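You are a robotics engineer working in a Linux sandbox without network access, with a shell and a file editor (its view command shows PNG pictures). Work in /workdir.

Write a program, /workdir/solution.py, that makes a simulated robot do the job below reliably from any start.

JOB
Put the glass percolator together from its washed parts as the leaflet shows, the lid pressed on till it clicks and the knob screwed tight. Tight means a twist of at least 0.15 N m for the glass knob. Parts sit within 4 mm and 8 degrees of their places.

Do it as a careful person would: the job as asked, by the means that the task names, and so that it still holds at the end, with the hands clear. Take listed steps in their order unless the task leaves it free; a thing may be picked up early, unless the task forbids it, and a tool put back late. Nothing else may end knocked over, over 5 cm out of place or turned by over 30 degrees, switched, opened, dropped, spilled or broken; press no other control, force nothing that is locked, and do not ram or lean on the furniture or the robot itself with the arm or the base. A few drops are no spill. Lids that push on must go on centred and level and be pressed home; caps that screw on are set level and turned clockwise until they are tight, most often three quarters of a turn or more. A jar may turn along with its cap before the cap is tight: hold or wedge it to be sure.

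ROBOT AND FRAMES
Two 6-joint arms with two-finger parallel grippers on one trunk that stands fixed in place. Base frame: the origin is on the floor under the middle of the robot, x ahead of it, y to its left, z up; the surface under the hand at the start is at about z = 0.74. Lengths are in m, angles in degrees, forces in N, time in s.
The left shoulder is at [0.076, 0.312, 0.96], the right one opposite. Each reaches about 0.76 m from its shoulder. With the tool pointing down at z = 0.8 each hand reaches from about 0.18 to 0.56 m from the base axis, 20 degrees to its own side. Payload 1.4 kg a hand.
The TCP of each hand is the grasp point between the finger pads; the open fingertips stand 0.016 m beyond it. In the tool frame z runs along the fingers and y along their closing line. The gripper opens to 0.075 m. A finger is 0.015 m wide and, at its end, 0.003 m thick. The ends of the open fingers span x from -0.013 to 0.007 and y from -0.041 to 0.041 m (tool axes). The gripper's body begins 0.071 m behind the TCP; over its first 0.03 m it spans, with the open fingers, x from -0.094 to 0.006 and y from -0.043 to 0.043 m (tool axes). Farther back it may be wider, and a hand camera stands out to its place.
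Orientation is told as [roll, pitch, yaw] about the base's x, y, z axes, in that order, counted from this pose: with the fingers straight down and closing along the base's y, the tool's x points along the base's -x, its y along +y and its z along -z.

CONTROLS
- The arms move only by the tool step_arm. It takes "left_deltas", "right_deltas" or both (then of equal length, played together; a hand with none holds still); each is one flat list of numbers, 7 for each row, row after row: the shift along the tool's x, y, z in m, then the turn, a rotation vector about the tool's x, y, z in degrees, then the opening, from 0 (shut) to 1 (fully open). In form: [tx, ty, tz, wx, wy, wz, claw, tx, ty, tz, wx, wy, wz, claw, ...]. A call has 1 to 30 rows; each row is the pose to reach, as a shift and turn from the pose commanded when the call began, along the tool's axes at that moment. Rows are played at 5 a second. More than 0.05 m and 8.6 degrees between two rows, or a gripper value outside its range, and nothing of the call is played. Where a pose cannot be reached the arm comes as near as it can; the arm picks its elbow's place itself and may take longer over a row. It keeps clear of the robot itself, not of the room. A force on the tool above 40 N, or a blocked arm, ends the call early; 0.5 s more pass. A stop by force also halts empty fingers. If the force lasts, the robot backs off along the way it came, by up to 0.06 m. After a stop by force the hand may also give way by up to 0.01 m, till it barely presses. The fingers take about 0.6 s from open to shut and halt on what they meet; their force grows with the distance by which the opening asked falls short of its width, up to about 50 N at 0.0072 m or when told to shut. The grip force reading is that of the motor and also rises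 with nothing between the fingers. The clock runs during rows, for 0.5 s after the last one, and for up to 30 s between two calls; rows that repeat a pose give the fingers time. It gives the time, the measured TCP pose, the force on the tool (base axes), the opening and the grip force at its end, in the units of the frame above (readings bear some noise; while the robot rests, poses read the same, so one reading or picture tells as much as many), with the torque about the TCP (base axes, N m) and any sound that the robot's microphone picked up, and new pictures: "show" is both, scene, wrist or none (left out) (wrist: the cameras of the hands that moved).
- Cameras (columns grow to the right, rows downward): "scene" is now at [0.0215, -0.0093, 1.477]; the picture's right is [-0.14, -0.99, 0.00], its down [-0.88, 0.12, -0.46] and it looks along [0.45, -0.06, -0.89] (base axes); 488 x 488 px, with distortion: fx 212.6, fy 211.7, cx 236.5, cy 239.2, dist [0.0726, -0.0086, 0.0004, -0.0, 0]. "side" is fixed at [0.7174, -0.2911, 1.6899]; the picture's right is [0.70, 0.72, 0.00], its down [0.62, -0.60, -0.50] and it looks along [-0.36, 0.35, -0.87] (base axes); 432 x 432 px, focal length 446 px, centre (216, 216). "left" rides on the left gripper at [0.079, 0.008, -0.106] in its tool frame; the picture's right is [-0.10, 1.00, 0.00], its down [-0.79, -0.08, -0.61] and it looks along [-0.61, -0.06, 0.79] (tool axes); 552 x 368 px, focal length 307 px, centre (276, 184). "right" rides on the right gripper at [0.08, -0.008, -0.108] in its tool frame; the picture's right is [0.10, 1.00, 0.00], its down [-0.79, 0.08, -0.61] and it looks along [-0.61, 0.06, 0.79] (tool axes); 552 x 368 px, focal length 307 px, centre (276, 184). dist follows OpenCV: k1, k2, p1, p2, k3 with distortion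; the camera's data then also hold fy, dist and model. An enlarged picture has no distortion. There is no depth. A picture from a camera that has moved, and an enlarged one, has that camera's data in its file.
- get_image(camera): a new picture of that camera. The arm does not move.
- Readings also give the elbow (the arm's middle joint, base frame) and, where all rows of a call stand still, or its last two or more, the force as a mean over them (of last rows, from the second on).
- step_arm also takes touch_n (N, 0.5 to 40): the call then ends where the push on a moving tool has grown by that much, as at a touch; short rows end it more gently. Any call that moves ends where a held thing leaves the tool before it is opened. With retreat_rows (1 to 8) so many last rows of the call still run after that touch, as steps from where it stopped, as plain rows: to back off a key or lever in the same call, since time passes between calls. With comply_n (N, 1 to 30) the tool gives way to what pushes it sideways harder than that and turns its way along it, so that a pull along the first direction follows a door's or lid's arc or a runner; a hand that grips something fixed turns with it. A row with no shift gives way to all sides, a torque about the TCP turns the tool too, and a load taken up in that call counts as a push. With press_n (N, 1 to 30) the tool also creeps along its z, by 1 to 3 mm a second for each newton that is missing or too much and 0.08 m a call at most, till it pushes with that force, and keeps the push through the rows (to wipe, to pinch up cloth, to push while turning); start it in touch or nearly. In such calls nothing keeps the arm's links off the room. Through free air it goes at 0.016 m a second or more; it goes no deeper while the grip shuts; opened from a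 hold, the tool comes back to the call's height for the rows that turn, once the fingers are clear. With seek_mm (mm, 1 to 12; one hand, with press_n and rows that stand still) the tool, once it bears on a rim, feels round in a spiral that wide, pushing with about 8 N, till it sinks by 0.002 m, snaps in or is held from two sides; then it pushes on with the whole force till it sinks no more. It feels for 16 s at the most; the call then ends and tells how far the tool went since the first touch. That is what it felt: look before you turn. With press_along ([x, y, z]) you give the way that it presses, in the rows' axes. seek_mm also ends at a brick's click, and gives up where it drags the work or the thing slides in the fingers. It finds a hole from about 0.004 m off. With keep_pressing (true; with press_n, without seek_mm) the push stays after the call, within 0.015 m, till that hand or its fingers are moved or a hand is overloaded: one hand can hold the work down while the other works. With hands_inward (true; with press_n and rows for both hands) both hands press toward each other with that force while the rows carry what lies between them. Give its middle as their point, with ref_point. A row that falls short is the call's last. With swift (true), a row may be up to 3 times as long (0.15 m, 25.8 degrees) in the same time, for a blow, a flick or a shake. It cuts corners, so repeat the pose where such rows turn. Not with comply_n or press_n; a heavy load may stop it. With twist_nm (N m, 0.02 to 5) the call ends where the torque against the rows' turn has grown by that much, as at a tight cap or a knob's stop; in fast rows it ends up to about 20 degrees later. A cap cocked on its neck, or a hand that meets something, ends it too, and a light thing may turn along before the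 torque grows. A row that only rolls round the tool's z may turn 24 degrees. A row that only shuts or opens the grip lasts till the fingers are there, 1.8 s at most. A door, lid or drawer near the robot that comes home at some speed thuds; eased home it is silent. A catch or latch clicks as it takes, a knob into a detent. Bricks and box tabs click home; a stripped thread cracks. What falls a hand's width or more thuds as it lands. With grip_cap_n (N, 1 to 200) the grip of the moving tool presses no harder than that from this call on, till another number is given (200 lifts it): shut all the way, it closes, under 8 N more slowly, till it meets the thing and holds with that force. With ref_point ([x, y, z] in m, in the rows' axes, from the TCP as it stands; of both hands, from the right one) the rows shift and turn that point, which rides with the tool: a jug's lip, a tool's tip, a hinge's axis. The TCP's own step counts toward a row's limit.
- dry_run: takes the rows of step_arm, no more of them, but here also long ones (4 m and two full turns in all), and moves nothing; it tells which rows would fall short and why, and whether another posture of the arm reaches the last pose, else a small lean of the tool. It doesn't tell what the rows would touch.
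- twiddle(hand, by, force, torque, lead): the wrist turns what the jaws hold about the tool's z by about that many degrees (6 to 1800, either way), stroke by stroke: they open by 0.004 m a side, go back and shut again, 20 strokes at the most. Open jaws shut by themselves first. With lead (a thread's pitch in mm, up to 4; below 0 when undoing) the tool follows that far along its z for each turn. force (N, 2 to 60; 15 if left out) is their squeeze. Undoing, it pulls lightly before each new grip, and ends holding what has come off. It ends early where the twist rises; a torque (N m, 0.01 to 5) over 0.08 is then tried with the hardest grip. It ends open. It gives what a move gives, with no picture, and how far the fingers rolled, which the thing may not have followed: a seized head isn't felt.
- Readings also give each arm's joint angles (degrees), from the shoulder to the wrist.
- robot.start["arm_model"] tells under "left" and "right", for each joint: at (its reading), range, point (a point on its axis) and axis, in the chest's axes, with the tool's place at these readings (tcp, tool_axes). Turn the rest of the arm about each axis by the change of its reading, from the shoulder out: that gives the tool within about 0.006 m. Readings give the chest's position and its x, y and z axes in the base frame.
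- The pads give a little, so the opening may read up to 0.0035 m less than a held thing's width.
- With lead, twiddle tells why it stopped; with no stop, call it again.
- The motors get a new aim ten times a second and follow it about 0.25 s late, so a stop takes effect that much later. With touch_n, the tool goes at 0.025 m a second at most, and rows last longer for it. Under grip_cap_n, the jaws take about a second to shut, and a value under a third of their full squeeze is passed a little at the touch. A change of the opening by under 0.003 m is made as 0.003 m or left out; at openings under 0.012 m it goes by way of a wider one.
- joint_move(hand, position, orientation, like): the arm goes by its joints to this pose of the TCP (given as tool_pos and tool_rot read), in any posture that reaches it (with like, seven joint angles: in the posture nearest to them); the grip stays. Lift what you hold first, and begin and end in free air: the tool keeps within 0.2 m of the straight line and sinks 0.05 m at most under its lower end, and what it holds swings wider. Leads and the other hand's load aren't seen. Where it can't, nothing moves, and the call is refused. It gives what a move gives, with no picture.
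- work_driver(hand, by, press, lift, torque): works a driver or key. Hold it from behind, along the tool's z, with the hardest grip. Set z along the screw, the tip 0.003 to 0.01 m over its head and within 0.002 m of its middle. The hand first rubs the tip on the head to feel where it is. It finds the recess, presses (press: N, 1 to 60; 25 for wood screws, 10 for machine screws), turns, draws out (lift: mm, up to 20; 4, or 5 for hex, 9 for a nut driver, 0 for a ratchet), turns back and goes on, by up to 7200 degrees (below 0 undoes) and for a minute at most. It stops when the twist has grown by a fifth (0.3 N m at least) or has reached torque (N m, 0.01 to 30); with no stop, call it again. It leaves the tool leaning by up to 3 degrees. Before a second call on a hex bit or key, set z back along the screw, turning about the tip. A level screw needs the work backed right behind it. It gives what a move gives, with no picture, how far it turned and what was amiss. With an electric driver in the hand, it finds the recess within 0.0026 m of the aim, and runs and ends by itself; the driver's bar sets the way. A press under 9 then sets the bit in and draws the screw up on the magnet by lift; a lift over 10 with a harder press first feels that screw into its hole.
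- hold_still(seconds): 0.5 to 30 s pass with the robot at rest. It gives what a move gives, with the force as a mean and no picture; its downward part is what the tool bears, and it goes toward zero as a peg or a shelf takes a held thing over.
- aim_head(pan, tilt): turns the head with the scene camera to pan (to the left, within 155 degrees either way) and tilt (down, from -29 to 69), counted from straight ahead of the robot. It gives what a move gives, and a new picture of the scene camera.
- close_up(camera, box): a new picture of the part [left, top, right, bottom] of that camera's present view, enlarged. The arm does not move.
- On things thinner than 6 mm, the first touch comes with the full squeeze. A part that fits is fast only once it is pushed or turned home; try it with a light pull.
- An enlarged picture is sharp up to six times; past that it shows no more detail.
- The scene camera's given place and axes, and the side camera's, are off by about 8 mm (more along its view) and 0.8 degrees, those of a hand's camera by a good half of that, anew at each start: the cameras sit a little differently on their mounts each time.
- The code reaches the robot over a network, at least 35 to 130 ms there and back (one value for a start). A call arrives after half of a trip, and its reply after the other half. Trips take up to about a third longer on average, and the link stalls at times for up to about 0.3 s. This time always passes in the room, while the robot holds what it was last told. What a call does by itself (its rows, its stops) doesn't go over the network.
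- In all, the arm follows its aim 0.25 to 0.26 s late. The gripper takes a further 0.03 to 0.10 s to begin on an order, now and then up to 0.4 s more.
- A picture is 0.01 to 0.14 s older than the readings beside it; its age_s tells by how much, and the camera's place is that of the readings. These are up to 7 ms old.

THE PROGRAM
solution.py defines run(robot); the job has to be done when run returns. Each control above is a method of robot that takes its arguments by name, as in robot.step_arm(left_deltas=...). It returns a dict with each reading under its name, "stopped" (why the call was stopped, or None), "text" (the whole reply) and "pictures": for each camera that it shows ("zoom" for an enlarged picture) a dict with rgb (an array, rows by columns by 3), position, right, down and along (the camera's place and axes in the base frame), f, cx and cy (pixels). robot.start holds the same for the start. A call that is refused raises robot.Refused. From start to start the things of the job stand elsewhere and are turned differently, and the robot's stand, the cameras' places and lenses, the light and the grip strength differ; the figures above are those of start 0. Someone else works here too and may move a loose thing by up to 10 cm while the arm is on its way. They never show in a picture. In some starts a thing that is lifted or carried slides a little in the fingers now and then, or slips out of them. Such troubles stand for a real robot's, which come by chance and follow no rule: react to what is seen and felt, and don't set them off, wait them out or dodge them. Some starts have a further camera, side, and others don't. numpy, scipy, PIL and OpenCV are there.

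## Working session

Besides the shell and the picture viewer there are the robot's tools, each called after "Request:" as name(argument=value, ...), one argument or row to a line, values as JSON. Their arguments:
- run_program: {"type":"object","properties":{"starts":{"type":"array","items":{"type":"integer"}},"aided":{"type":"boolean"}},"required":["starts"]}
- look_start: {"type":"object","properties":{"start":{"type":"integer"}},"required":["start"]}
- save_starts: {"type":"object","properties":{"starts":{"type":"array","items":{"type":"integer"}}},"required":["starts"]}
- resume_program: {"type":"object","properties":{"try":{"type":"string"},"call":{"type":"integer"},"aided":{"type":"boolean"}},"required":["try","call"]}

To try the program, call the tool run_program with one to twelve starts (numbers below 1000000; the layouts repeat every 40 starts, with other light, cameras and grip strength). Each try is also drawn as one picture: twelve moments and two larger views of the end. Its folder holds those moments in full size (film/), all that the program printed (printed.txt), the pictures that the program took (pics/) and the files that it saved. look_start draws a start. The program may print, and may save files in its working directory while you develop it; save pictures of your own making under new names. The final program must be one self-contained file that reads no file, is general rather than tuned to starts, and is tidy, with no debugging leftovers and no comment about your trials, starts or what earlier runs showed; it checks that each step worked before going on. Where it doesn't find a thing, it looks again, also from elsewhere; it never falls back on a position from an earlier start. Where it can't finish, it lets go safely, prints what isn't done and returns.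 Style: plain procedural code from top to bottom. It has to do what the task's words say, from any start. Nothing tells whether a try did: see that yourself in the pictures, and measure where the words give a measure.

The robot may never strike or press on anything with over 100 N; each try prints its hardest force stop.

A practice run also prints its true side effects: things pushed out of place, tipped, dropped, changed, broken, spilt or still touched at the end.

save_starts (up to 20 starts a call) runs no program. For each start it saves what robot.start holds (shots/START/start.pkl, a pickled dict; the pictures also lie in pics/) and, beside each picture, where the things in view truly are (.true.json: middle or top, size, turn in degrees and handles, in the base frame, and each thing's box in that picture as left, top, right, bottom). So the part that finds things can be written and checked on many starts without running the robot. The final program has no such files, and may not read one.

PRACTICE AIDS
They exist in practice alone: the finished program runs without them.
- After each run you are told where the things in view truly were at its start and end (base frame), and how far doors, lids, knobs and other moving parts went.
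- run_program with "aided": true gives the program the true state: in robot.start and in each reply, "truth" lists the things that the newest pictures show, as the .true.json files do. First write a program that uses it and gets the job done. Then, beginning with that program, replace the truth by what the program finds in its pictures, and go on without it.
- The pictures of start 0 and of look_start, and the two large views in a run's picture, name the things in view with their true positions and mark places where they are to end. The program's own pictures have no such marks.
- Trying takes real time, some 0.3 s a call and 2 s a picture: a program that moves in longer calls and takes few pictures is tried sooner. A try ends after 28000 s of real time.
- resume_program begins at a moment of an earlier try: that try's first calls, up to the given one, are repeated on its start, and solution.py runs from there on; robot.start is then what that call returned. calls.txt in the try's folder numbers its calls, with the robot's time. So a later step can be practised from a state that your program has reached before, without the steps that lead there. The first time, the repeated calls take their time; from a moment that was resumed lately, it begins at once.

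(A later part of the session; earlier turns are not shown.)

```bash
cd /workdir; wc -l src/*.py; cat src/a_head.py src/b_arm.py
```

```text
    87 src/a_head.py
   188 src/b_arm.py
   146 src/c_plan.py
   312 src/d_vision.py
    89 src/e_eye.py
   286 src/f_survey.py
   271 src/g_pick.py
   240 src/h_place.py
    99 src/i_knob.py
   116 src/j_route.py
   118 src/k_main.py
    62 src/x_collect.py
   132 src/x_dev.py
    62 src/x_survey.py
    11 src/x_t.py
     0 src/y_t.py
  2219 total
"""Put the glass percolator together.

The head camera finds the parts. Each part is then picked and set in its place under the eye of the hand's
own camera, which fits edge models of the parts to its pictures. Lengths are in m and angles in degrees,
except in the edge models, which are written in mm. Poses are 4 x 4 frames in the base frame; a part's own
frame has its origin in the middle of its underside and z along its axis.
"""
import cv2
import numpy as np
from scipy.spatial import ConvexHull
from scipy.spatial.transform import Rotation

TABLE = 0.74
UP = np.array([0.0, 0.0, 1.0])
DOWN = np.diag([-1.0, 1.0, -1.0])
HANDS = ("left", "right")
FULL_GAP = 0.075

POT, STEM, SPRING, COLLAR = "percolator pot", "pump stem", "basket spring", "brass collar"
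BASKET, FILTER, PLATE, LID = "coffee basket", "mesh filter", "spreader plate", "pot lid"
RING, KNOB = "sealing ring", "glass knob"
ORDER = (STEM, SPRING, COLLAR, BASKET, FILTER, PLATE, LID, RING, KNOB)

# Outer radius and height of each part.
SIZE = {POT: (0.046, 0.133), STEM: (0.028, 0.142), SPRING: (0.007, 0.018), COLLAR: (0.010, 0.009),
        BASKET: (0.030, 0.036), FILTER: (0.0265, 0.020), PLATE: (0.030, 0.015), LID: (0.046, 0.032),
        RING: (0.020, 0.004), KNOB: (0.019, 0.028)}


class Trouble(Exception):
    """A step did not work out."""


# ---------------------------------------------------------------- geometry

def unit(v):
    return v / np.linalg.norm(v, axis=-1, keepdims=True)


def turn(vector):
    return Rotation.from_rotvec(vector).as_matrix()


def turn_of(rot):
    return Rotation.from_matrix(rot).as_rotvec()


def frame(rot, pos):
    out = np.zeros(np.broadcast_shapes(np.shape(rot)[:-2], np.shape(pos)[:-1]) + (4, 4))
    out[..., :3, :3], out[..., :3, 3], out[..., 3, 3] = rot, pos, 1
    return out


def upright(pos):
    return frame(np.eye(3), pos)


def shifted(pose, by):
    return frame(pose[..., :3, :3], pose[..., :3, 3] + by)


def carry(pose, points):
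    return points @ np.swapaxes(pose[..., :3, :3], -1, -2) + (pose[:3, 3] if pose.ndim == 2 else pose[..., None, :3, 3])


def swing(a, b):
    """The smallest rotation that takes direction a to direction b."""
    cross = np.cross(a, b)
    return turn(unit(cross + 1e-12) * np.arctan2(np.linalg.norm(cross), a @ b))


def angle_between(a, b):
    return np.degrees(np.arctan2(np.linalg.norm(np.cross(a, b)), a @ b))


def attitude(yaw, pitch, roll=0.0):
    angles = np.stack(np.broadcast_arrays(roll, pitch, yaw), -1)
    return Rotation.from_euler("xyz", angles.reshape(-1, 3), degrees=True).as_matrix().reshape(angles.shape + (3,)) @ DOWN


def heading(v):
    return np.degrees(np.arctan2(v[..., 1], v[..., 0]))


def level(yaw):
    return np.stack([np.cos(np.radians(yaw)), np.sin(np.radians(yaw)), 0.0 * yaw], -1)


# ---------------------------------------------------------------- the arms

JOINTS = [0, 1, 3, 4, 5, 6]
FRICTION = np.array([0.52, 1.6, 1.0, 1.3, 1.15, 0.92])
STIFFNESS = np.radians([80.0, 80, 80, 10, 10, 10])


def new_arm(robot, hand):
    """The state of one arm. q is what its motors read; error is how far its joints (degrees) and its base
    (degrees about x and y, mm) truly lie from what they read, and doubt is the covariance of that."""
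    start = robot.start
    given = {key: np.array(value, float) for key, value in start["arm_model"][hand].items()}
    arm = {"robot": robot, "hand": hand, "at": given["at"][JOINTS], "limits": given["range"][JOINTS].T,
           "axis": unit(given["axis"][JOINTS]), "point": given["point"][JOINTS],
           "tool": frame(Rotation.from_matrix(given["tool_axes"].T).as_matrix(), given["tcp"]),
           "chest": upright(start["chest position"]), "drift": np.eye(4), "error": np.zeros(11),
           "sag": np.zeros(6), "friction": FRICTION.copy(), "kick": np.array([FRICTION, FRICTION]),
           "gap": FULL_GAP, "held": None, "heard": "", "blocked": False, "idle": [], "stiff": []}
    arm["base"] = carry(arm["chest"], arm["point"][0])
    note_reading(arm, start)
    arm["aim"] = arm["q"]
    return arm


def forward(arm, q):
    """For joint angles (any number of sets): the tool's pose, and each joint's axis and a point on it."""
    angles = np.radians(q - arm["at"])[..., None, None]
    pose = np.broadcast_to(arm["drift"] @ arm["chest"], np.shape(q)[:-1] + (4, 4))
    axes, points = [], []
    for j, (axis, point) in enumerate(zip(arm["axis"], arm["point"])):
        axes.append(pose[..., :3, :3] @ axis)
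        points.append(pose[..., :3, :3] @ point + pose[..., :3, 3])
        k = np.cross(np.eye(3), axis)
        rot = np.eye(3) + np.sin(angles[..., j, :, :]) * k + (1 - np.cos(angles[..., j, :, :])) * (k @ k)
        pose = pose @ frame(rot, point - rot @ point)
    return pose @ arm["tool"], np.stack(axes, -2), np.stack(points, -2)


def jacobian(axes, points, at):
    """Shift of the point (m) and turn (rad) for a degree of each joint."""
    return np.radians(np.swapaxes(np.concatenate([np.cross(axes, at[..., None, :] - points), axes], -1), -1, -2))


def inverse(arm, goal, seed=None, margin=3.0):
    """Joint angles for tool poses, and by how much (m) each is missed."""
    low, high = arm["limits"] + [[margin], [-margin]]
    low[2], high[2] = 14.0, 150.0
    if seed is None:
        seed = np.zeros(goal.shape[:-2] + (6,)) + [0, 45, 85, 30, 90, 0]
        seed[..., 0] = heading(goal[..., :3, 3] - arm["base"]) * arm["axis"][0, 2]
    q = np.clip(seed + np.zeros(goal.shape[:-2] + (6,)), low, high)
    weight = np.array([1, 1, 1, 0.3, 0.3, 0.3])
    for _ in range(30):
        pose, axes, points = forward(arm, q)
        spin = turn_of((goal[..., :3, :3] @ np.swapaxes(pose[..., :3, :3], -1, -2)).reshape(-1, 3, 3))
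        error = np.concatenate([goal[..., :3, 3] - pose[..., :3, 3], spin.reshape(q.shape[:-1] + (3,))], -1) * weight
        if np.abs(error).max() < 1e-5:
            break
        jac = jacobian(axes, points, pose[..., :3, 3]) * weight[:, None]
        for _ in range(2):
            back = np.swapaxes(jac, -1, -2)
            step = np.linalg.solve(back @ jac + 2e-8 * np.eye(6), back @ error[..., None])[..., 0]
            jac = jac * ~((q <= low) & (step < 0) | (q >= high) & (step > 0))[..., None, :]
        q = np.clip(q + step / np.maximum(1, np.abs(step).max(-1, keepdims=True) / 25), low, high)
    return q, np.linalg.norm(error, axis=-1)


def note_reading(arm, reply):
    hand = arm["hand"]
    q = np.array(reply[hand + "_joint angles"])[JOINTS]
    pose, axes, points = forward(arm, q)
    jac = jacobian(axes, points, pose[:3, 3])[:3]
    rounding = carry(arm["drift"], np.array(reply[hand + "_tool_pos"])) - pose[:3, 3]
    arm["q"] = q + jac.T @ np.linalg.solve(jac @ jac.T + 1e-6 * np.eye(3), rounding)
    arm["opening"], arm["force"] = reply[hand + "_finger_gap"], np.array(reply[hand + "_contact_force"])
    arm["reply"] = reply


def joints(arm):
    return arm["q"] + arm["error"][:6]


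def tool_pose(arm):
    return forward(arm, joints(arm))[0]


def send(arm, aims, gap=None, **options):
    """Play motor aims, one to a row."""
    arm["gap"] = arm["gap"] if gap is None else gap
    aims = np.clip(aims, arm["limits"][0] + 0.3, arm["limits"][1] - 0.3)
    poses = [forward(arm, arm["aim"])[0]]
    for pose in forward(arm, aims)[0]:
        shift, spin = pose[:3, 3] - poses[-1][:3, 3], turn_of(pose[:3, :3] @ poses[-1][:3, :3].T)
        count = int(max(np.linalg.norm(shift) / 0.045, np.degrees(np.linalg.norm(spin)) / 8)) + 1
        poses += [frame(turn(-spin * k / count) @ pose[:3, :3], pose[:3, 3] - shift * k / count) for k in range(count)][::-1]
    arm["aim"] = aims[-1]
    for first in range(0, len(poses) - 1, 30):
        steps = np.linalg.inv(poses[first]) @ np.array(poses[first + 1:first + 31])
        claw = np.full(len(steps), min(arm["gap"] / FULL_GAP, 1.0))
        rows = np.c_[steps[:, :3, 3], np.degrees(turn_of(steps[:, :3, :3])), claw]
        reply = arm["robot"].step_arm(**{arm["hand"] + "_deltas": rows.ravel().tolist()}, **options)
        arm["heard"] += " " + (reply.get("heard") or "")
        for each in (arm, arm["other"]):
            note_reading(each, reply)
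        if reply["stopped"] or "out of reach" in reply["text"]:
            for each in (arm, arm["other"]) if reply["stopped"] else (arm,):
                each["aim"] = each["q"]
            arm["blocked"] |= not reply["stopped"]
            raise Trouble("the %s arm stopped: %s" % (arm["hand"], reply["stopped"] or "out of reach"))


def take_up_aim(arm):
    """After a row that fell short, where the motors are aimed is not known. A move by the joints sets it afresh."""
    robot, hand, reply = arm["robot"], arm["hand"], arm["reply"]
    arm["blocked"] = False
    try:
        reply = robot.joint_move(hand=hand, position=reply[hand + "_tool_pos"], orientation=reply[hand + "_tool_rot"],
                                 like=reply[hand + "_joint angles"])
    except robot.Refused:
        return
    arm["aim"] = arm["q"]
    note_reading(arm, reply)


def glide(arm, path, gap=None, pace=1.0, free=True):
    """Go through these joint angles. Each motor is aimed ahead by as much as its friction holds it back,
    which is learnt from the moves that end in free air."""
    path = np.vstack([joints(arm), path]) - arm["error"][:6]
    fine = np.vstack([np.linspace(a, b, 12, endpoint=False) for a, b in zip(path, path[1:])] + [path[-1]])
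    poses = forward(arm, fine)[0]
    spin = np.degrees(np.linalg.norm(turn_of(poses[1:, :3, :3] @ np.swapaxes(poses[:-1, :3, :3], 1, 2)), axis=1))
    shift = np.linalg.norm(np.diff(poses[:, :3, 3], axis=0), axis=1)
    length = np.r_[0, np.cumsum(np.max([shift / 0.022, spin / 4.0, np.abs(np.diff(fine, axis=0)).max(1) / 5], 0) + 1e-9)]
    share = np.linspace(0, 1, int(length[-1] / pace) + 3)
    share -= 0.08 * np.sin(2 * np.pi * share) - 0.12 * share * (1 - share)
    rows = np.array([np.interp(share * length[-1], length, column) for column in fine.T]).T
    way, aims = np.zeros(6), []
    for before, row in zip(rows, rows[1:]):
        way = np.clip(way + (row - before) / 0.25, -1, 1)
        aims.append(row + arm["sag"] + way * arm["friction"])
    send(arm, aims + [aims[-1]] * 2 + [rows[-1] + arm["sag"]], gap)
    moved = np.abs(rows[-1] - rows[max(0, len(rows) - 4)]) > 0.8
    short = np.clip(rows[-1] - arm["q"], -0.6, 0.6) * moved * free
    arm["sag"] += 0.2 * short
    arm["friction"] = np.clip(arm["friction"] + 0.2 * short * way, 0.5 * FRICTION, 2 * FRICTION)


def set_gap(arm, gap, **options):
    send(arm, [arm["q"] + arm["sag"]] * 3, gap, **options)


def way_to(arm, point, goal, used):
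    """By how much these three joints have to turn to bring a point that rides with the tool to the goal."""
    step = np.zeros(6)
    for _ in range(2):
        pose, axes, points = forward(arm, joints(arm) + step)
        at = carry(pose, point)
        step[used] += np.linalg.solve(jacobian(axes, points, at)[:3, used], goal - at)
    return step


def creep(arm, step, tolerance):
    """Turn the joints by small angles, with short kicks against their friction, till each is within its tolerance."""
    goal = arm["q"] + step
    for _ in range(10):
        before, want = arm["q"], np.abs(goal - arm["q"])
        way = np.sign(goal - before) * (want > tolerance)
        if not way.any():
            break
        side = (way > 0).astype(int), np.arange(6)
        rest = np.where(way == 0, goal, before) + arm["sag"]
        send(arm, [rest + way * (arm["kick"][side] + 1.2 * want)] * 2 + [rest + way * want])
        short = np.abs(way) * want - (arm["q"] - before) * way
        arm["kick"][side] += np.clip(0.5 * short + 0.06 * FRICTION * (short > 0.75 * want), -0.15, 0.25)
        arm["kick"] = np.clip(arm["kick"], 0.4 * FRICTION, 2.2 * FRICTION)


def strain(arm, q, point, force, torque=(0, 0, 0)):
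    """How far the motors have to be aimed beyond q for the tool to exert this force and torque at a point of its own."""
    pose, axes, points = forward(arm, q)
    return np.r_[force, torque] @ np.degrees(jacobian(axes, points, carry(pose, point))) / STIFFNESS


def press(arm, point, force):
    """Push straight down with a point of the tool."""
    aim = arm["q"] + arm["sag"] + strain(arm, joints(arm), point, -force * UP)
    send(arm, list(np.linspace(arm["aim"], aim, 4)[1:]) + [aim] * 2)
```

```bash
cd /workdir; cat src/c_plan.py src/k_main.py src/x_dev.py
```

```text
# ---------------------------------------------------------------- keeping clear

# Balls (x, y, z, radius in mm, tool frame) that fill one finger, y counted from its pad, and the hand.
FINGER_BALLS = np.array([[-10, 2, 12, 4], [-3, 2, 12, 4], [3, 2, 12, 4], [0, 4, 0, 7], [-10, 4, 0, 7], [-19, 4, 0, 7],
                         [-3, 7, -18, 10], [-18, 7, -18, 10], [-33, 7, -18, 10], [-8, 11, -42, 14], [-32, 11, -42, 14],
                         [-56, 11, -42, 14], [-82, 12, -55, 13]]) / 1000
HAND_BALLS = np.array([[x, y, -82, 25] for x in (-73, -44, -15) for y in (-25, 25)]
                      + [[-44, 0, -120, 35], [-44, 0, -160, 35], [10, 0, -110, 12], [45, 0, -110, 12], [83, 0, -116, 22]]) / 1000
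PLATFORM = np.array([[-0.2, -0.43, 0.798], [0.155, 0.43, 0.848]])
BOARD = np.array([[-0.085, -0.032, 0], [0.085, 0.032, 0.014]])
BLOCKS = 0.05


def body_balls(arm, q, gap, held=None):
    """Centres and radii of the balls that fill the hand, what it holds, and the arm from the elbow on."""
    pose, _, points = forward(arm, q)
    finger = FINGER_BALLS + [0, gap / 2, 0, 0]
    own = np.vstack([finger, finger * [1, -1, 1, 1], HAND_BALLS] + ([] if held is None else [held]))
    wrist, elbow, bend = carry(pose, np.array([[-0.044, 0, -0.165]]))[..., 0, :], points[..., 2, :], points[..., 3, :]
    links = [wrist + (points[..., 4, :] - wrist) * share for share in (0, 0.9, 1.8)]
    links += [bend + (elbow - bend) * share for share in (0, 0.25, 0.5, 0.75)]
    return np.concatenate([carry(pose, own[:, :3]), np.stack(links, -2)], -2), np.r_[own[:, 3], np.full(len(links), 0.04)]


def part_balls(name, pose):
    """Balls that fill a part at this pose."""
    radius, height = SIZE[name]
    size = min(height / 2, radius, 0.008)
    rim = [[*(level(a)[:2] * (radius - size)), size, size] for a in range(0, 360, 30)]
    balls = np.array(rim + [[0, 0, z, size] for z in np.arange(size, height, 0.015)])
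    return np.c_[carry(pose, balls[:, :3]), balls[:, 3]]


def posts(world, skip=()):
    """What stands on the table, as upright cylinders: x, y, radius and the height of the top."""
    out = [[0.0, 0.0, 0.0, 0.0]]
    for name, pose in world["parts"].items():
        radius, height = SIZE[name]
        if name in skip:
            continue
        if name == POT:
            top = 0.181 if KNOB in world["stack"] else 0.158 if LID in world["stack"] else 0.147
            out += [[*pose[:2, 3], radius, pose[2, 3] + 0.142], [*pose[:2, 3], 0.02, pose[2, 3] + top]]
        elif name == STEM and pose[2, 2] > 0.9:
            out += [[*pose[:2, 3], 0.008, pose[2, 3] + height], [*pose[:2, 3], radius, pose[2, 3] + 0.015]]
        else:
            ends = carry(pose, np.outer(np.linspace(0, height, 5), UP))
            out += [[x, y, radius, z + radius * np.hypot(*pose[:2, 2])] for x, y, z in ends[0 if pose[2, 2] < 0.9 else 4:]]
    if POT in world["parts"]:
        pot = world["parts"][POT]
        for reach, radius, top in ((0.06, 0.012, 0.122), (0.082, 0.014, 0.122), (-0.06, 0.014, 0.135)):
            out.append([*carry(pot, np.array([reach, 0, 0]))[:2], radius, TABLE + top])
    return np.array(out)


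def box_corners(box):
    return box[np.indices((2, 2, 2)).reshape(3, -1).T, np.arange(3)]


def box_distance(points, low, high):
    beyond = np.maximum(low - points, points - high)
    return np.linalg.norm(np.maximum(beyond, 0), axis=-1) + np.minimum(beyond.max(-1), 0)


def post_distance(points, stand):
    aside = np.linalg.norm(points[..., None, :2] - stand[:, :2], axis=-1) - stand[:, 2]
    above = points[..., None, 2] - stand[:, 3]
    return (np.hypot(np.maximum(aside, 0), np.maximum(above, 0)) + np.minimum(np.maximum(aside, above), 0)).min(-1)


def clearance(world, arm, q, gap, held=None, skip=(), mind_other=False):
    """For each set of joint angles the least distance to the things on the table and to the robot itself."""
    centres, radii = body_balls(arm, q, gap, held)
    other, own = arm["other"], carry(np.linalg.inv(arm["drift"]), centres)
    trunk = np.array([[0, 0, 0.05, 1.6], [*arm["base"][:2], 0.047, 1.01], [*other["base"][:2], 0.05, 1.25]])
    room = np.minimum(post_distance(own, trunk), box_distance(own, *PLATFORM)) - world["margin"]
    room = np.minimum(room, post_distance(centres, posts(world, skip)))
    for pose, low, high in world["boxes"]:
        room = np.minimum(room, box_distance(carry(np.linalg.inv(pose), centres), low, high))
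    # The table is no hindrance to the fingers and what they hold.
    rest = np.r_[np.zeros(2 * len(FINGER_BALLS)), np.ones(len(HAND_BALLS)), np.zeros(0 if held is None else len(held)), np.ones(7)]
    room = np.minimum(room, centres[..., 2] - TABLE + 0.04 * (1 - rest))
    if world["board"] is not None:
        on_board = any(world["parts"][name][2, 3] > TABLE + 0.01 for name in skip if name in world["parts"])
        above = box_distance(carry(np.linalg.inv(world["board"]), centres), *BOARD)
        room = np.minimum(room, above + 0.04 * (1 - rest) * on_board)
    if mind_other:
        far, far_radii = (x[2 * len(FINGER_BALLS) - 1:] for x in body_balls(other, joints(other), other["gap"]))
        room = np.minimum(room, (np.linalg.norm(centres[..., None, :] - far, axis=-1) - far_radii - 0.02).min(-1))
    return (room - radii).min(-1)


def crowding(room):
    """The cost of having only so much room."""
    return np.where(room > -0.004, (np.maximum(0.02 - room, 0) / 0.008) ** 2, np.inf)


def load(arm):
    return None if arm["held"] is None else part_balls(arm["held"], arm["grasp"])


def raised(arm, q, heights, reaches):
    """Postures above this one: at each height, and drawn in to each reach."""
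    pose = forward(arm, q)[0]
    out = pose[:3, 3] - arm["base"]
    goals = [frame(pose[:3, :3], np.r_[arm["base"][:2] + out[:2] * min(1, reach / np.hypot(*out[:2])), max(z, pose[2, 3])])
             for z in heights for reach in reaches]
    return inverse(arm, np.array(goals), q)[0]


def travel(world, arm, goal, gap=None, skip=()):
    """Move to these joint angles by the shortest of some ways that keeps clear of everything."""
    gap = arm["gap"] if gap is None else gap
    width = arm["opening"] if arm["held"] else max(gap, arm["opening"])
    start = joints(arm)
    heights, reaches = (0.82, 0.87, 0.92, 0.97, 1.02, 1.06), (0.8, 0.42, 0.3)
    ups, downs = raised(arm, start, heights, reaches), raised(arm, goal, heights, reaches)
    ways = [[start, start, goal, goal]] + [[start, a, b, goal] for a, b in zip(ups, downs)]
    ways += [[start, a, goal, goal] for a in ups] + [[start, start, b, goal] for b in downs]
    ways = np.array(ways)
    samples = np.concatenate([np.linspace(ways[:, k], ways[:, k + 1], n) for k, n in enumerate((8, 24, 8))])
    tips = forward(arm, samples)[0][..., :3, 3]
    length = np.linalg.norm(np.diff(tips, axis=0), axis=-1).sum(0)
    best, best_cost = None, np.inf
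    for k in np.argsort(length):
        if length[k] > best_cost:
            break
        room = clearance(world, arm, samples[:, k], width, load(arm), skip, True)
        ends = [room[i] + 0.25 * np.linalg.norm(tips[:, k] - tips[i, k], axis=1) for i in (0, -1)]
        lack = np.maximum(np.minimum(np.minimum(*ends), 0.035) - room, 0).max()
        if length[k] + 40 * lack < best_cost:
            best, best_cost, best_lack = ways[k], length[k] + 40 * lack, lack
    if best_lack > 0.025:
        raise Trouble("there is no clear way for the %s arm" % arm["hand"])
    glide(arm, best[1:], gap)


def park(world, arm):
    """Fold the arm away to its own side, out of the head camera's view."""
    side = 1 if arm["hand"] == "left" else -1
    goal = frame(attitude(75 * side, 0), np.r_[(arm["base"] + 0.2 * level(75 * side))[:2], 0.99])
    q = inverse(arm, goal)[0]
    if np.abs(q - joints(arm)).max() > 8:
        travel(world, arm, q)



# ---------------------------------------------------------------- the job

MOST_TROUBLES = 8


def back_off(world):
    """Bring both hands up clear of the work, and note it if a part has left the fingers."""
    for arm in world["arms"].values():
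        if not arm["held"] and arm["gap"] < arm["opening"] - 0.002:
            set_gap(arm, arm["opening"] + 0.01)
        centres, radii = body_balls(arm, joints(arm), arm["opening"], load(arm))
        by = TABLE + 0.18 - (centres[:, 2] - radii).min()
        if by > 0:
            goal = shifted(tool_pose(arm), stand_off(None, tool_pose(arm)[:3, 3]) * [1, 1, 0])
            rises = inverse(arm, shifted(goal, np.outer(np.linspace(0, by, 9)[1:], UP)), joints(arm), 1.0)[0]
            glide(arm, rises, pace=0.5)
        if arm["blocked"]:
            take_up_aim(arm)
            world["margin"] += 0.003
        if arm["held"] and arm["opening"] < 0.001:
            let_go(arm, 0.03)


def hand_views(world):
    """Look at the table with the hands, beginning with the strip that the robot's own body hides from its head."""
    table = world["table"].copy()
    edge, last = np.rint((VIEW_HIGH[0] - np.array([0.26, 0.152])) * VIEW_SCALE).astype(int)
    table[edge:last] = table[edge]
    for x in (0.155, 0.38):
        for y in (0.16, 0.44, -0.16, -0.44):
            arm = world["arms"]["left" if y > 0 else "right"]
            corners = np.array([[x + dx, y + dy, TABLE] for dy in (-0.15, 0, 0.15) for dx in (0, 0.13)])
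            goals = [frame(attitude(0, pitch), [x + ahead, y, 0.94]) for pitch in (15, 0) for ahead in (0.07, 0.1)]
            park(world, arm["other"])
            travel(world, arm, vantage(world, arm, goals, corners, 0, 0.01), 0.01)
            tiles = [snap(arm, corners[:4], 0.02), snap(arm, corners[2:], 0.02), snap(arm, corners + [0.13, 0, 0], 0.02)]
            yield from_above(tiles, table)


def fell_into_place(world, name):
    """Look whether a part that has left the fingers has ended up where it belongs."""
    costs = place_costs(world, name)
    arm = world["arms"][min(costs, key=lambda hand: costs[hand].min())]
    pitch = PLACE_PITCHES[costs[arm["hand"]].argmin()]
    yaw = best_place(world, arm, name, pitch)[0]
    park(world, arm["other"])
    come_to_pot(world, arm, [frame(attitude(yaw, pitch), world["parts"][POT][:3, 3] + UP * 0.21)], 0.05)
    world["stack"][name] = upright(UP * PLACE[name][2])
    if name == RING:
        seat_ring(world, arm, yaw, pitch)
    elif see_stacked(world, arm, name, (0.0015, 0.0015, 0.005, 2, 2, 20 if name == SPRING else 0.01)) < GOOD[name]:
        del world["stack"][name]
    return name in world["stack"]


def search(world, name):
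    """Find a part that the head camera does not show: it may be hidden, or have fallen into the pot."""
    if name == world["lifted"] != LID:
        world["lifted"] = None
        if fell_into_place(world, name):
            return
    spots = []
    for pic in hand_views(world):
        if POT in world["parts"]:
            pic["table"] &= cv2.dilate(covered(pic, POT, world["parts"][POT]), disc(0.015)) == 0
        found, taken = find_parts(world, pic, loose_parts(world))
        if name in found:
            spots = [found[name]]
            break
        spots += [upright(at) for at in odd_spots(world, pic, taken, name)[:1]]
    if not spots:
        world["not at"] = []
        raise Trouble("the %s is nowhere to be seen" % name)
    world["parts"][name] = spots[0]
    world["rough"].add(name)


def advance(world, name, anew):
    """Make the next move with this part: into the pot, or first to a better place on the table.
    With anew, a part that is still in the hand is set down to be gripped afresh."""
    if POT not in world["parts"]:
        return search(world, POT)
    for arm in world["arms"].values():
        if arm["held"]:
            pitch = held_pitch(arm)
            if anew or not -45 < pitch < -5 or best_place(world, arm, name, pitch)[1] > 6:
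                spots, onward = rate_spots(world, name, tool_pose(arm)[:3, 3])
                return put_down(world, arm, *best_spot(world, arm, name, np.clip(pitch, PITCHES[0], PITCHES[-1]), spots, onward)[1])
            return place(world, arm, name)
    if name not in world["parts"]:
        return search(world, name)
    arm, yaw, pitch, goal = route(world, name)
    park(world, arm["other"])
    if pick(world, arm, name, yaw, pitch):
        put_down(world, arm, *goal) if goal else place(world, arm, name)


def finish_step(world, name):
    """Go on with one part till it is in its place. After any trouble, back off and look at everything again."""
    troubles, stale = 0, False
    for _ in range(3 * MOST_TROUBLES):
        try:
            if stale:
                back_off(world)
                survey(world)
                stale = False
            if name not in world["stack"]:
                advance(world, name, troubles % 2 == 0)
            if name in world["stack"]:
                return screw_knob(world) if name == KNOB else None
        except Trouble as trouble:
            print("%s: %s" % (name, trouble))
            troubles, stale = troubles + 1, True
            if troubles == MOST_TROUBLES:
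                break
    raise Trouble("the %s could not be fitted" % name)


import pickle, time
LOGF=open('log.txt','w')
def log(*a): print(*a,file=LOGF,flush=True)
class Jpg(list):
    def append(s,x): list.append(s,(x[0],cv2.imencode('.jpg',x[1][...,::1])[1]))
PICS=Jpg(); TR={}; T0=time.time(); W={}
np.set_printoptions(precision=2,suppress=True,linewidth=200)
def truth(cam='scene'):
    r=W['robot'].get_image(camera=cam)
    for t in r.get('truth',[]):
        o=TR.get(t['name'])
        if o and t['name']!=W.get('name') and t['name'] not in W['world']['stack'] and np.linalg.norm(np.subtract(o['centre'],t['centre']))>0.004: log('  MOVED',W['robot'].n,t['name'],o['centre'],t['centre'],o['yaw'],t['yaw'],t['tilt'])
        TR[t['name']]=t
    return r
def tpose(n):
    t=TR[n]; c=np.array(t['centre']); c[2]=t['foot_top_z'][0]
    if n==POT: c-=0.0118*level(t['yaw'])
    return frame(turn(UP*np.radians(t['yaw'])),c)
def note(what,name,**kw):
    s=' '.join('%s=%s'%(k,np.round(1.0*v,2)) for k,v in kw.items())
    if what not in('line','route','stroke') and (what!='twist' or kw['extra']>0.06 or kw['by']<13):
        arm=W['arm']; r=truth(arm['hand']); PICS.append((what+' '+name,r['pictures'][arm['hand']]['rgb']))
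        if name in TR:
            t=TR[name]; s+=' true-pot %s z %.0f tilt %s'%(1000*(tpose(name)-tpose(POT))[:2,3],1000*(t['foot_top_z'][0]-TABLE),t['tilt'])
        if arm['held']:
            h=tool_pose(arm)@arm['grasp']; s+=' | bel %s'%(1000*(h-W['world']['parts'][POT])[:3,3])
        s+=' F %s'%arm['force'].round(0)
        if name==KNOB and KNOB in TR: s+=' yaws %s'%[TR[n]['yaw'] for n in (KNOB,LID,POT)]
        if what=='twist': PICS.pop()
    elif what=='twist': return
    log(' ',W['robot'].n,what,name.split()[1],s)
def overlay(m,pose,pic):
    pts,uv,normal,seen=outline(m,pose,pic); seen&=in_view(pic,pts,uv); im=(255*(pic["rgb"]/255.)**0.8).astype(np.uint8)
    if seen.any():
        off,st=edge_offsets(pic,uv[seen],normal[seen],2)
        for (u,v),o,s in zip(uv[seen],off,st): cv2.circle(im,(int(u*16),int(v*16)),18,(0,255,0) if s>0.4 and abs(o)<1 else (255,0,255),-1,cv2.LINE_AA,4)
    return im
_snap=snap
def snap(arm,*a):
    W['pic']=_snap(arm,*a); return W['pic']
_look=look
def look(arm,name,pose,aside,solids=()):
    r=_look(arm,name,pose,aside,solids); PICS.append(('%s %.2f'%(name,r[1]),overlay(MODELS[name],r[0],W['pic'])))
    if VERB: log('   look',name,'s%.2f'%r[1],'d',1000*carry(r[0]-pose,MODELS[name]['at'].mean(0)),'tilt',np.degrees(r[0][:2,2]))
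    return r
_ss=see_stacked
def see_stacked(world,arm,name,slack):
    s=_ss(world,arm,name,slack); p=world['stack'][name]; PICS.append(('in %s %.2f'%(name,s),overlay(MODELS[name],world['parts'][POT]@p,W['pic'])))
    if VERB: log('   stacked',name,'s%.2f'%s,'top',1000*world['parts'][POT][:3,:3]@carry(p,UP*SIZE[name][1]),'z %.1f'%(p[2,3]*1000),'tilt',np.degrees(p[:2,2]))
    return s
def setup(robot):
    W['robot']=robot
    arms={h:new_arm(robot,h) for h in HANDS}
    for h,o in zip(HANDS,HANDS[::-1]): arms[h]['other']=arms[o]
    world={'robot':robot,'arms':arms,'parts':{},'boxes':[],'board':None,'stack':{},'not at':[],'failed':[],'lifted':None,'margin':0.016}; W['world']=world; W['arm']=arms['left']
    for t in robot.start.get('truth',[]): TR[t['name']]=t
    for a in arms.values():
        ready_arm(a); log('mount',round(find_mount(a),2))
    survey(world)
    return world
_tiles=head_tiles
def head_tiles(robot):
    t=_tiles(robot); truth(); W['ns']=W.get('ns',0)+1
    pickle.dump(([{k:p[k] for k in ('rgb','camera','f','centre','free')} for p in t],dict(TR)),open('tiles.pkl' if W['ns']==1 and not RESUME else 'again%d.pkl'%W['ns'],'wb')); return t
_fa=from_above
def from_above(tiles,table=None):
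    p=_fa(tiles,table)
    if table is not None:
        W['nh']=W.get('nh',0)+1; pickle.dump(([{k:p[k] for k in ('rgb','camera','f','centre','free')} for p in tiles],dict(TR),table),open('hand%d.pkl'%W['nh'],'wb')); log('  hand view',W['robot'].n,p['camera'][:3,3])
    return p
_lt=look_tipped
def look_tipped(arm,name,at,aside):
    r=_lt(arm,name,at,aside); PICS.append(('tipped %s %.2f'%(name,r[1]),overlay(MODELS[name],r[0],W['pic']))); log('  tipped',name,'s%.2f'%r[1],'at',r[0][:3,3]*1000,'axis',r[0][:3,2]); return r
_survey=survey
def survey(world):
    _survey(world); log('survey',{n.split()[1]:(1000*(p-tpose(n))[:3,3]).round().tolist() for n,p in world['parts'].items() if n in TR})
_travel=travel
def travel(world,arm,*a):
    if 'park' not in [f.name for f in __import__('traceback').extract_stack()]: W['arm']=arm
    _travel(world,arm,*a)
_pick=pick
def pick(world,arm,name,*a):
    r=_pick(world,arm,name,*a)
    if r: note('picked',name,grasp=arm['grasp'][:3,3]*1000,open=arm['opening']*1000,pitch=held_pitch(arm),roll=np.degrees(arm['grasp'][1,2]))
    return r
_back=back_off
def back_off(world):
    note('trouble',W['name']); _back(world)
class Count:
    def __init__(s,r): s.r=r; s.n=0; s.start=r.start; s.Refused=r.Refused
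    def __getattr__(s,k):
        f=getattr(s.r,k)
        def g(**kw):
            s.n+=1; out=f(**kw)
            if k!='close_up' and k!='get_image' and (out.get('stopped') or re.search('click|thud|crack|sound|hear|reach',out['text'])): log('  !!',s.n,out.get('stopped'),re.findall('.*(?:click|thud|crack|sound|hear|reach).*',out['text']))
            return out
        return g
import re
def save(tag):
    w=W['world']; w['robot']=None
    for a in w['arms'].values(): a['robot']=None; a['reply']={k:v for k,v in a['reply'].items() if k!='pictures'}
    pickle.dump((w,TR,W.get('arm',{}).get('hand'),W.get('yaw')),open('state_%d.pkl'%W['robot'].n,'wb')); log('STATE',W['robot'].n,tag)
    for a in w['arms'].values(): a['robot']=W['robot']
    w['robot']=W['robot']
def restore(robot):
    import glob
    w,tr,hand,yaw=pickle.load(open(glob.glob('/workdir/runs/%s*/state_%d.pkl'%RESUME)[0],'rb')); TR.update(tr); robot.n=RESUME[1]
    w['robot']=robot; W.update(robot=robot,world=w,arm=w['arms'].get(hand,{}),yaw=yaw)
    w.setdefault('failed',[])
    for a in w['arms'].values(): a['robot']=robot; a.setdefault('idle',[]); a.setdefault('stiff',[])
    return w
_print=print
def print(*a,**k):
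    _print(*a,**k)
    if not k: log('PRINT',W['robot'].n,*a)
def job(world):
    for name in ORDER[:UPTO]:
        if name in world['stack'] and name!=KNOB: continue
        W['name']=name; save(name); finish_step(world,name)
    for a in world['arms'].values(): park(world,a)
    truth(); print('DONE %.0fs'%(time.time()-T0),[(n.split()[1],round(1000*(TR[n]['foot_top_z'][0]-TABLE)),TR[n]['tilt']) for n in ORDER if n in TR])
def run(robot):
    robot=Count(robot)
    world=restore(robot) if RESUME else setup(robot)
    try: job(world)
    except Trouble as e: print('TROUBLE',e)
    finally:
        for a in world['arms'].values(): log(a['hand'],'err',a['error'],'kick',a['kick'].ravel())
        pickle.dump(list(PICS),open('pics.pkl','wb')); log('peak MB',__import__('resource').getrusage(0).ru_maxrss//1024)
UPTO=9; VERB=True; RESUME=None
```

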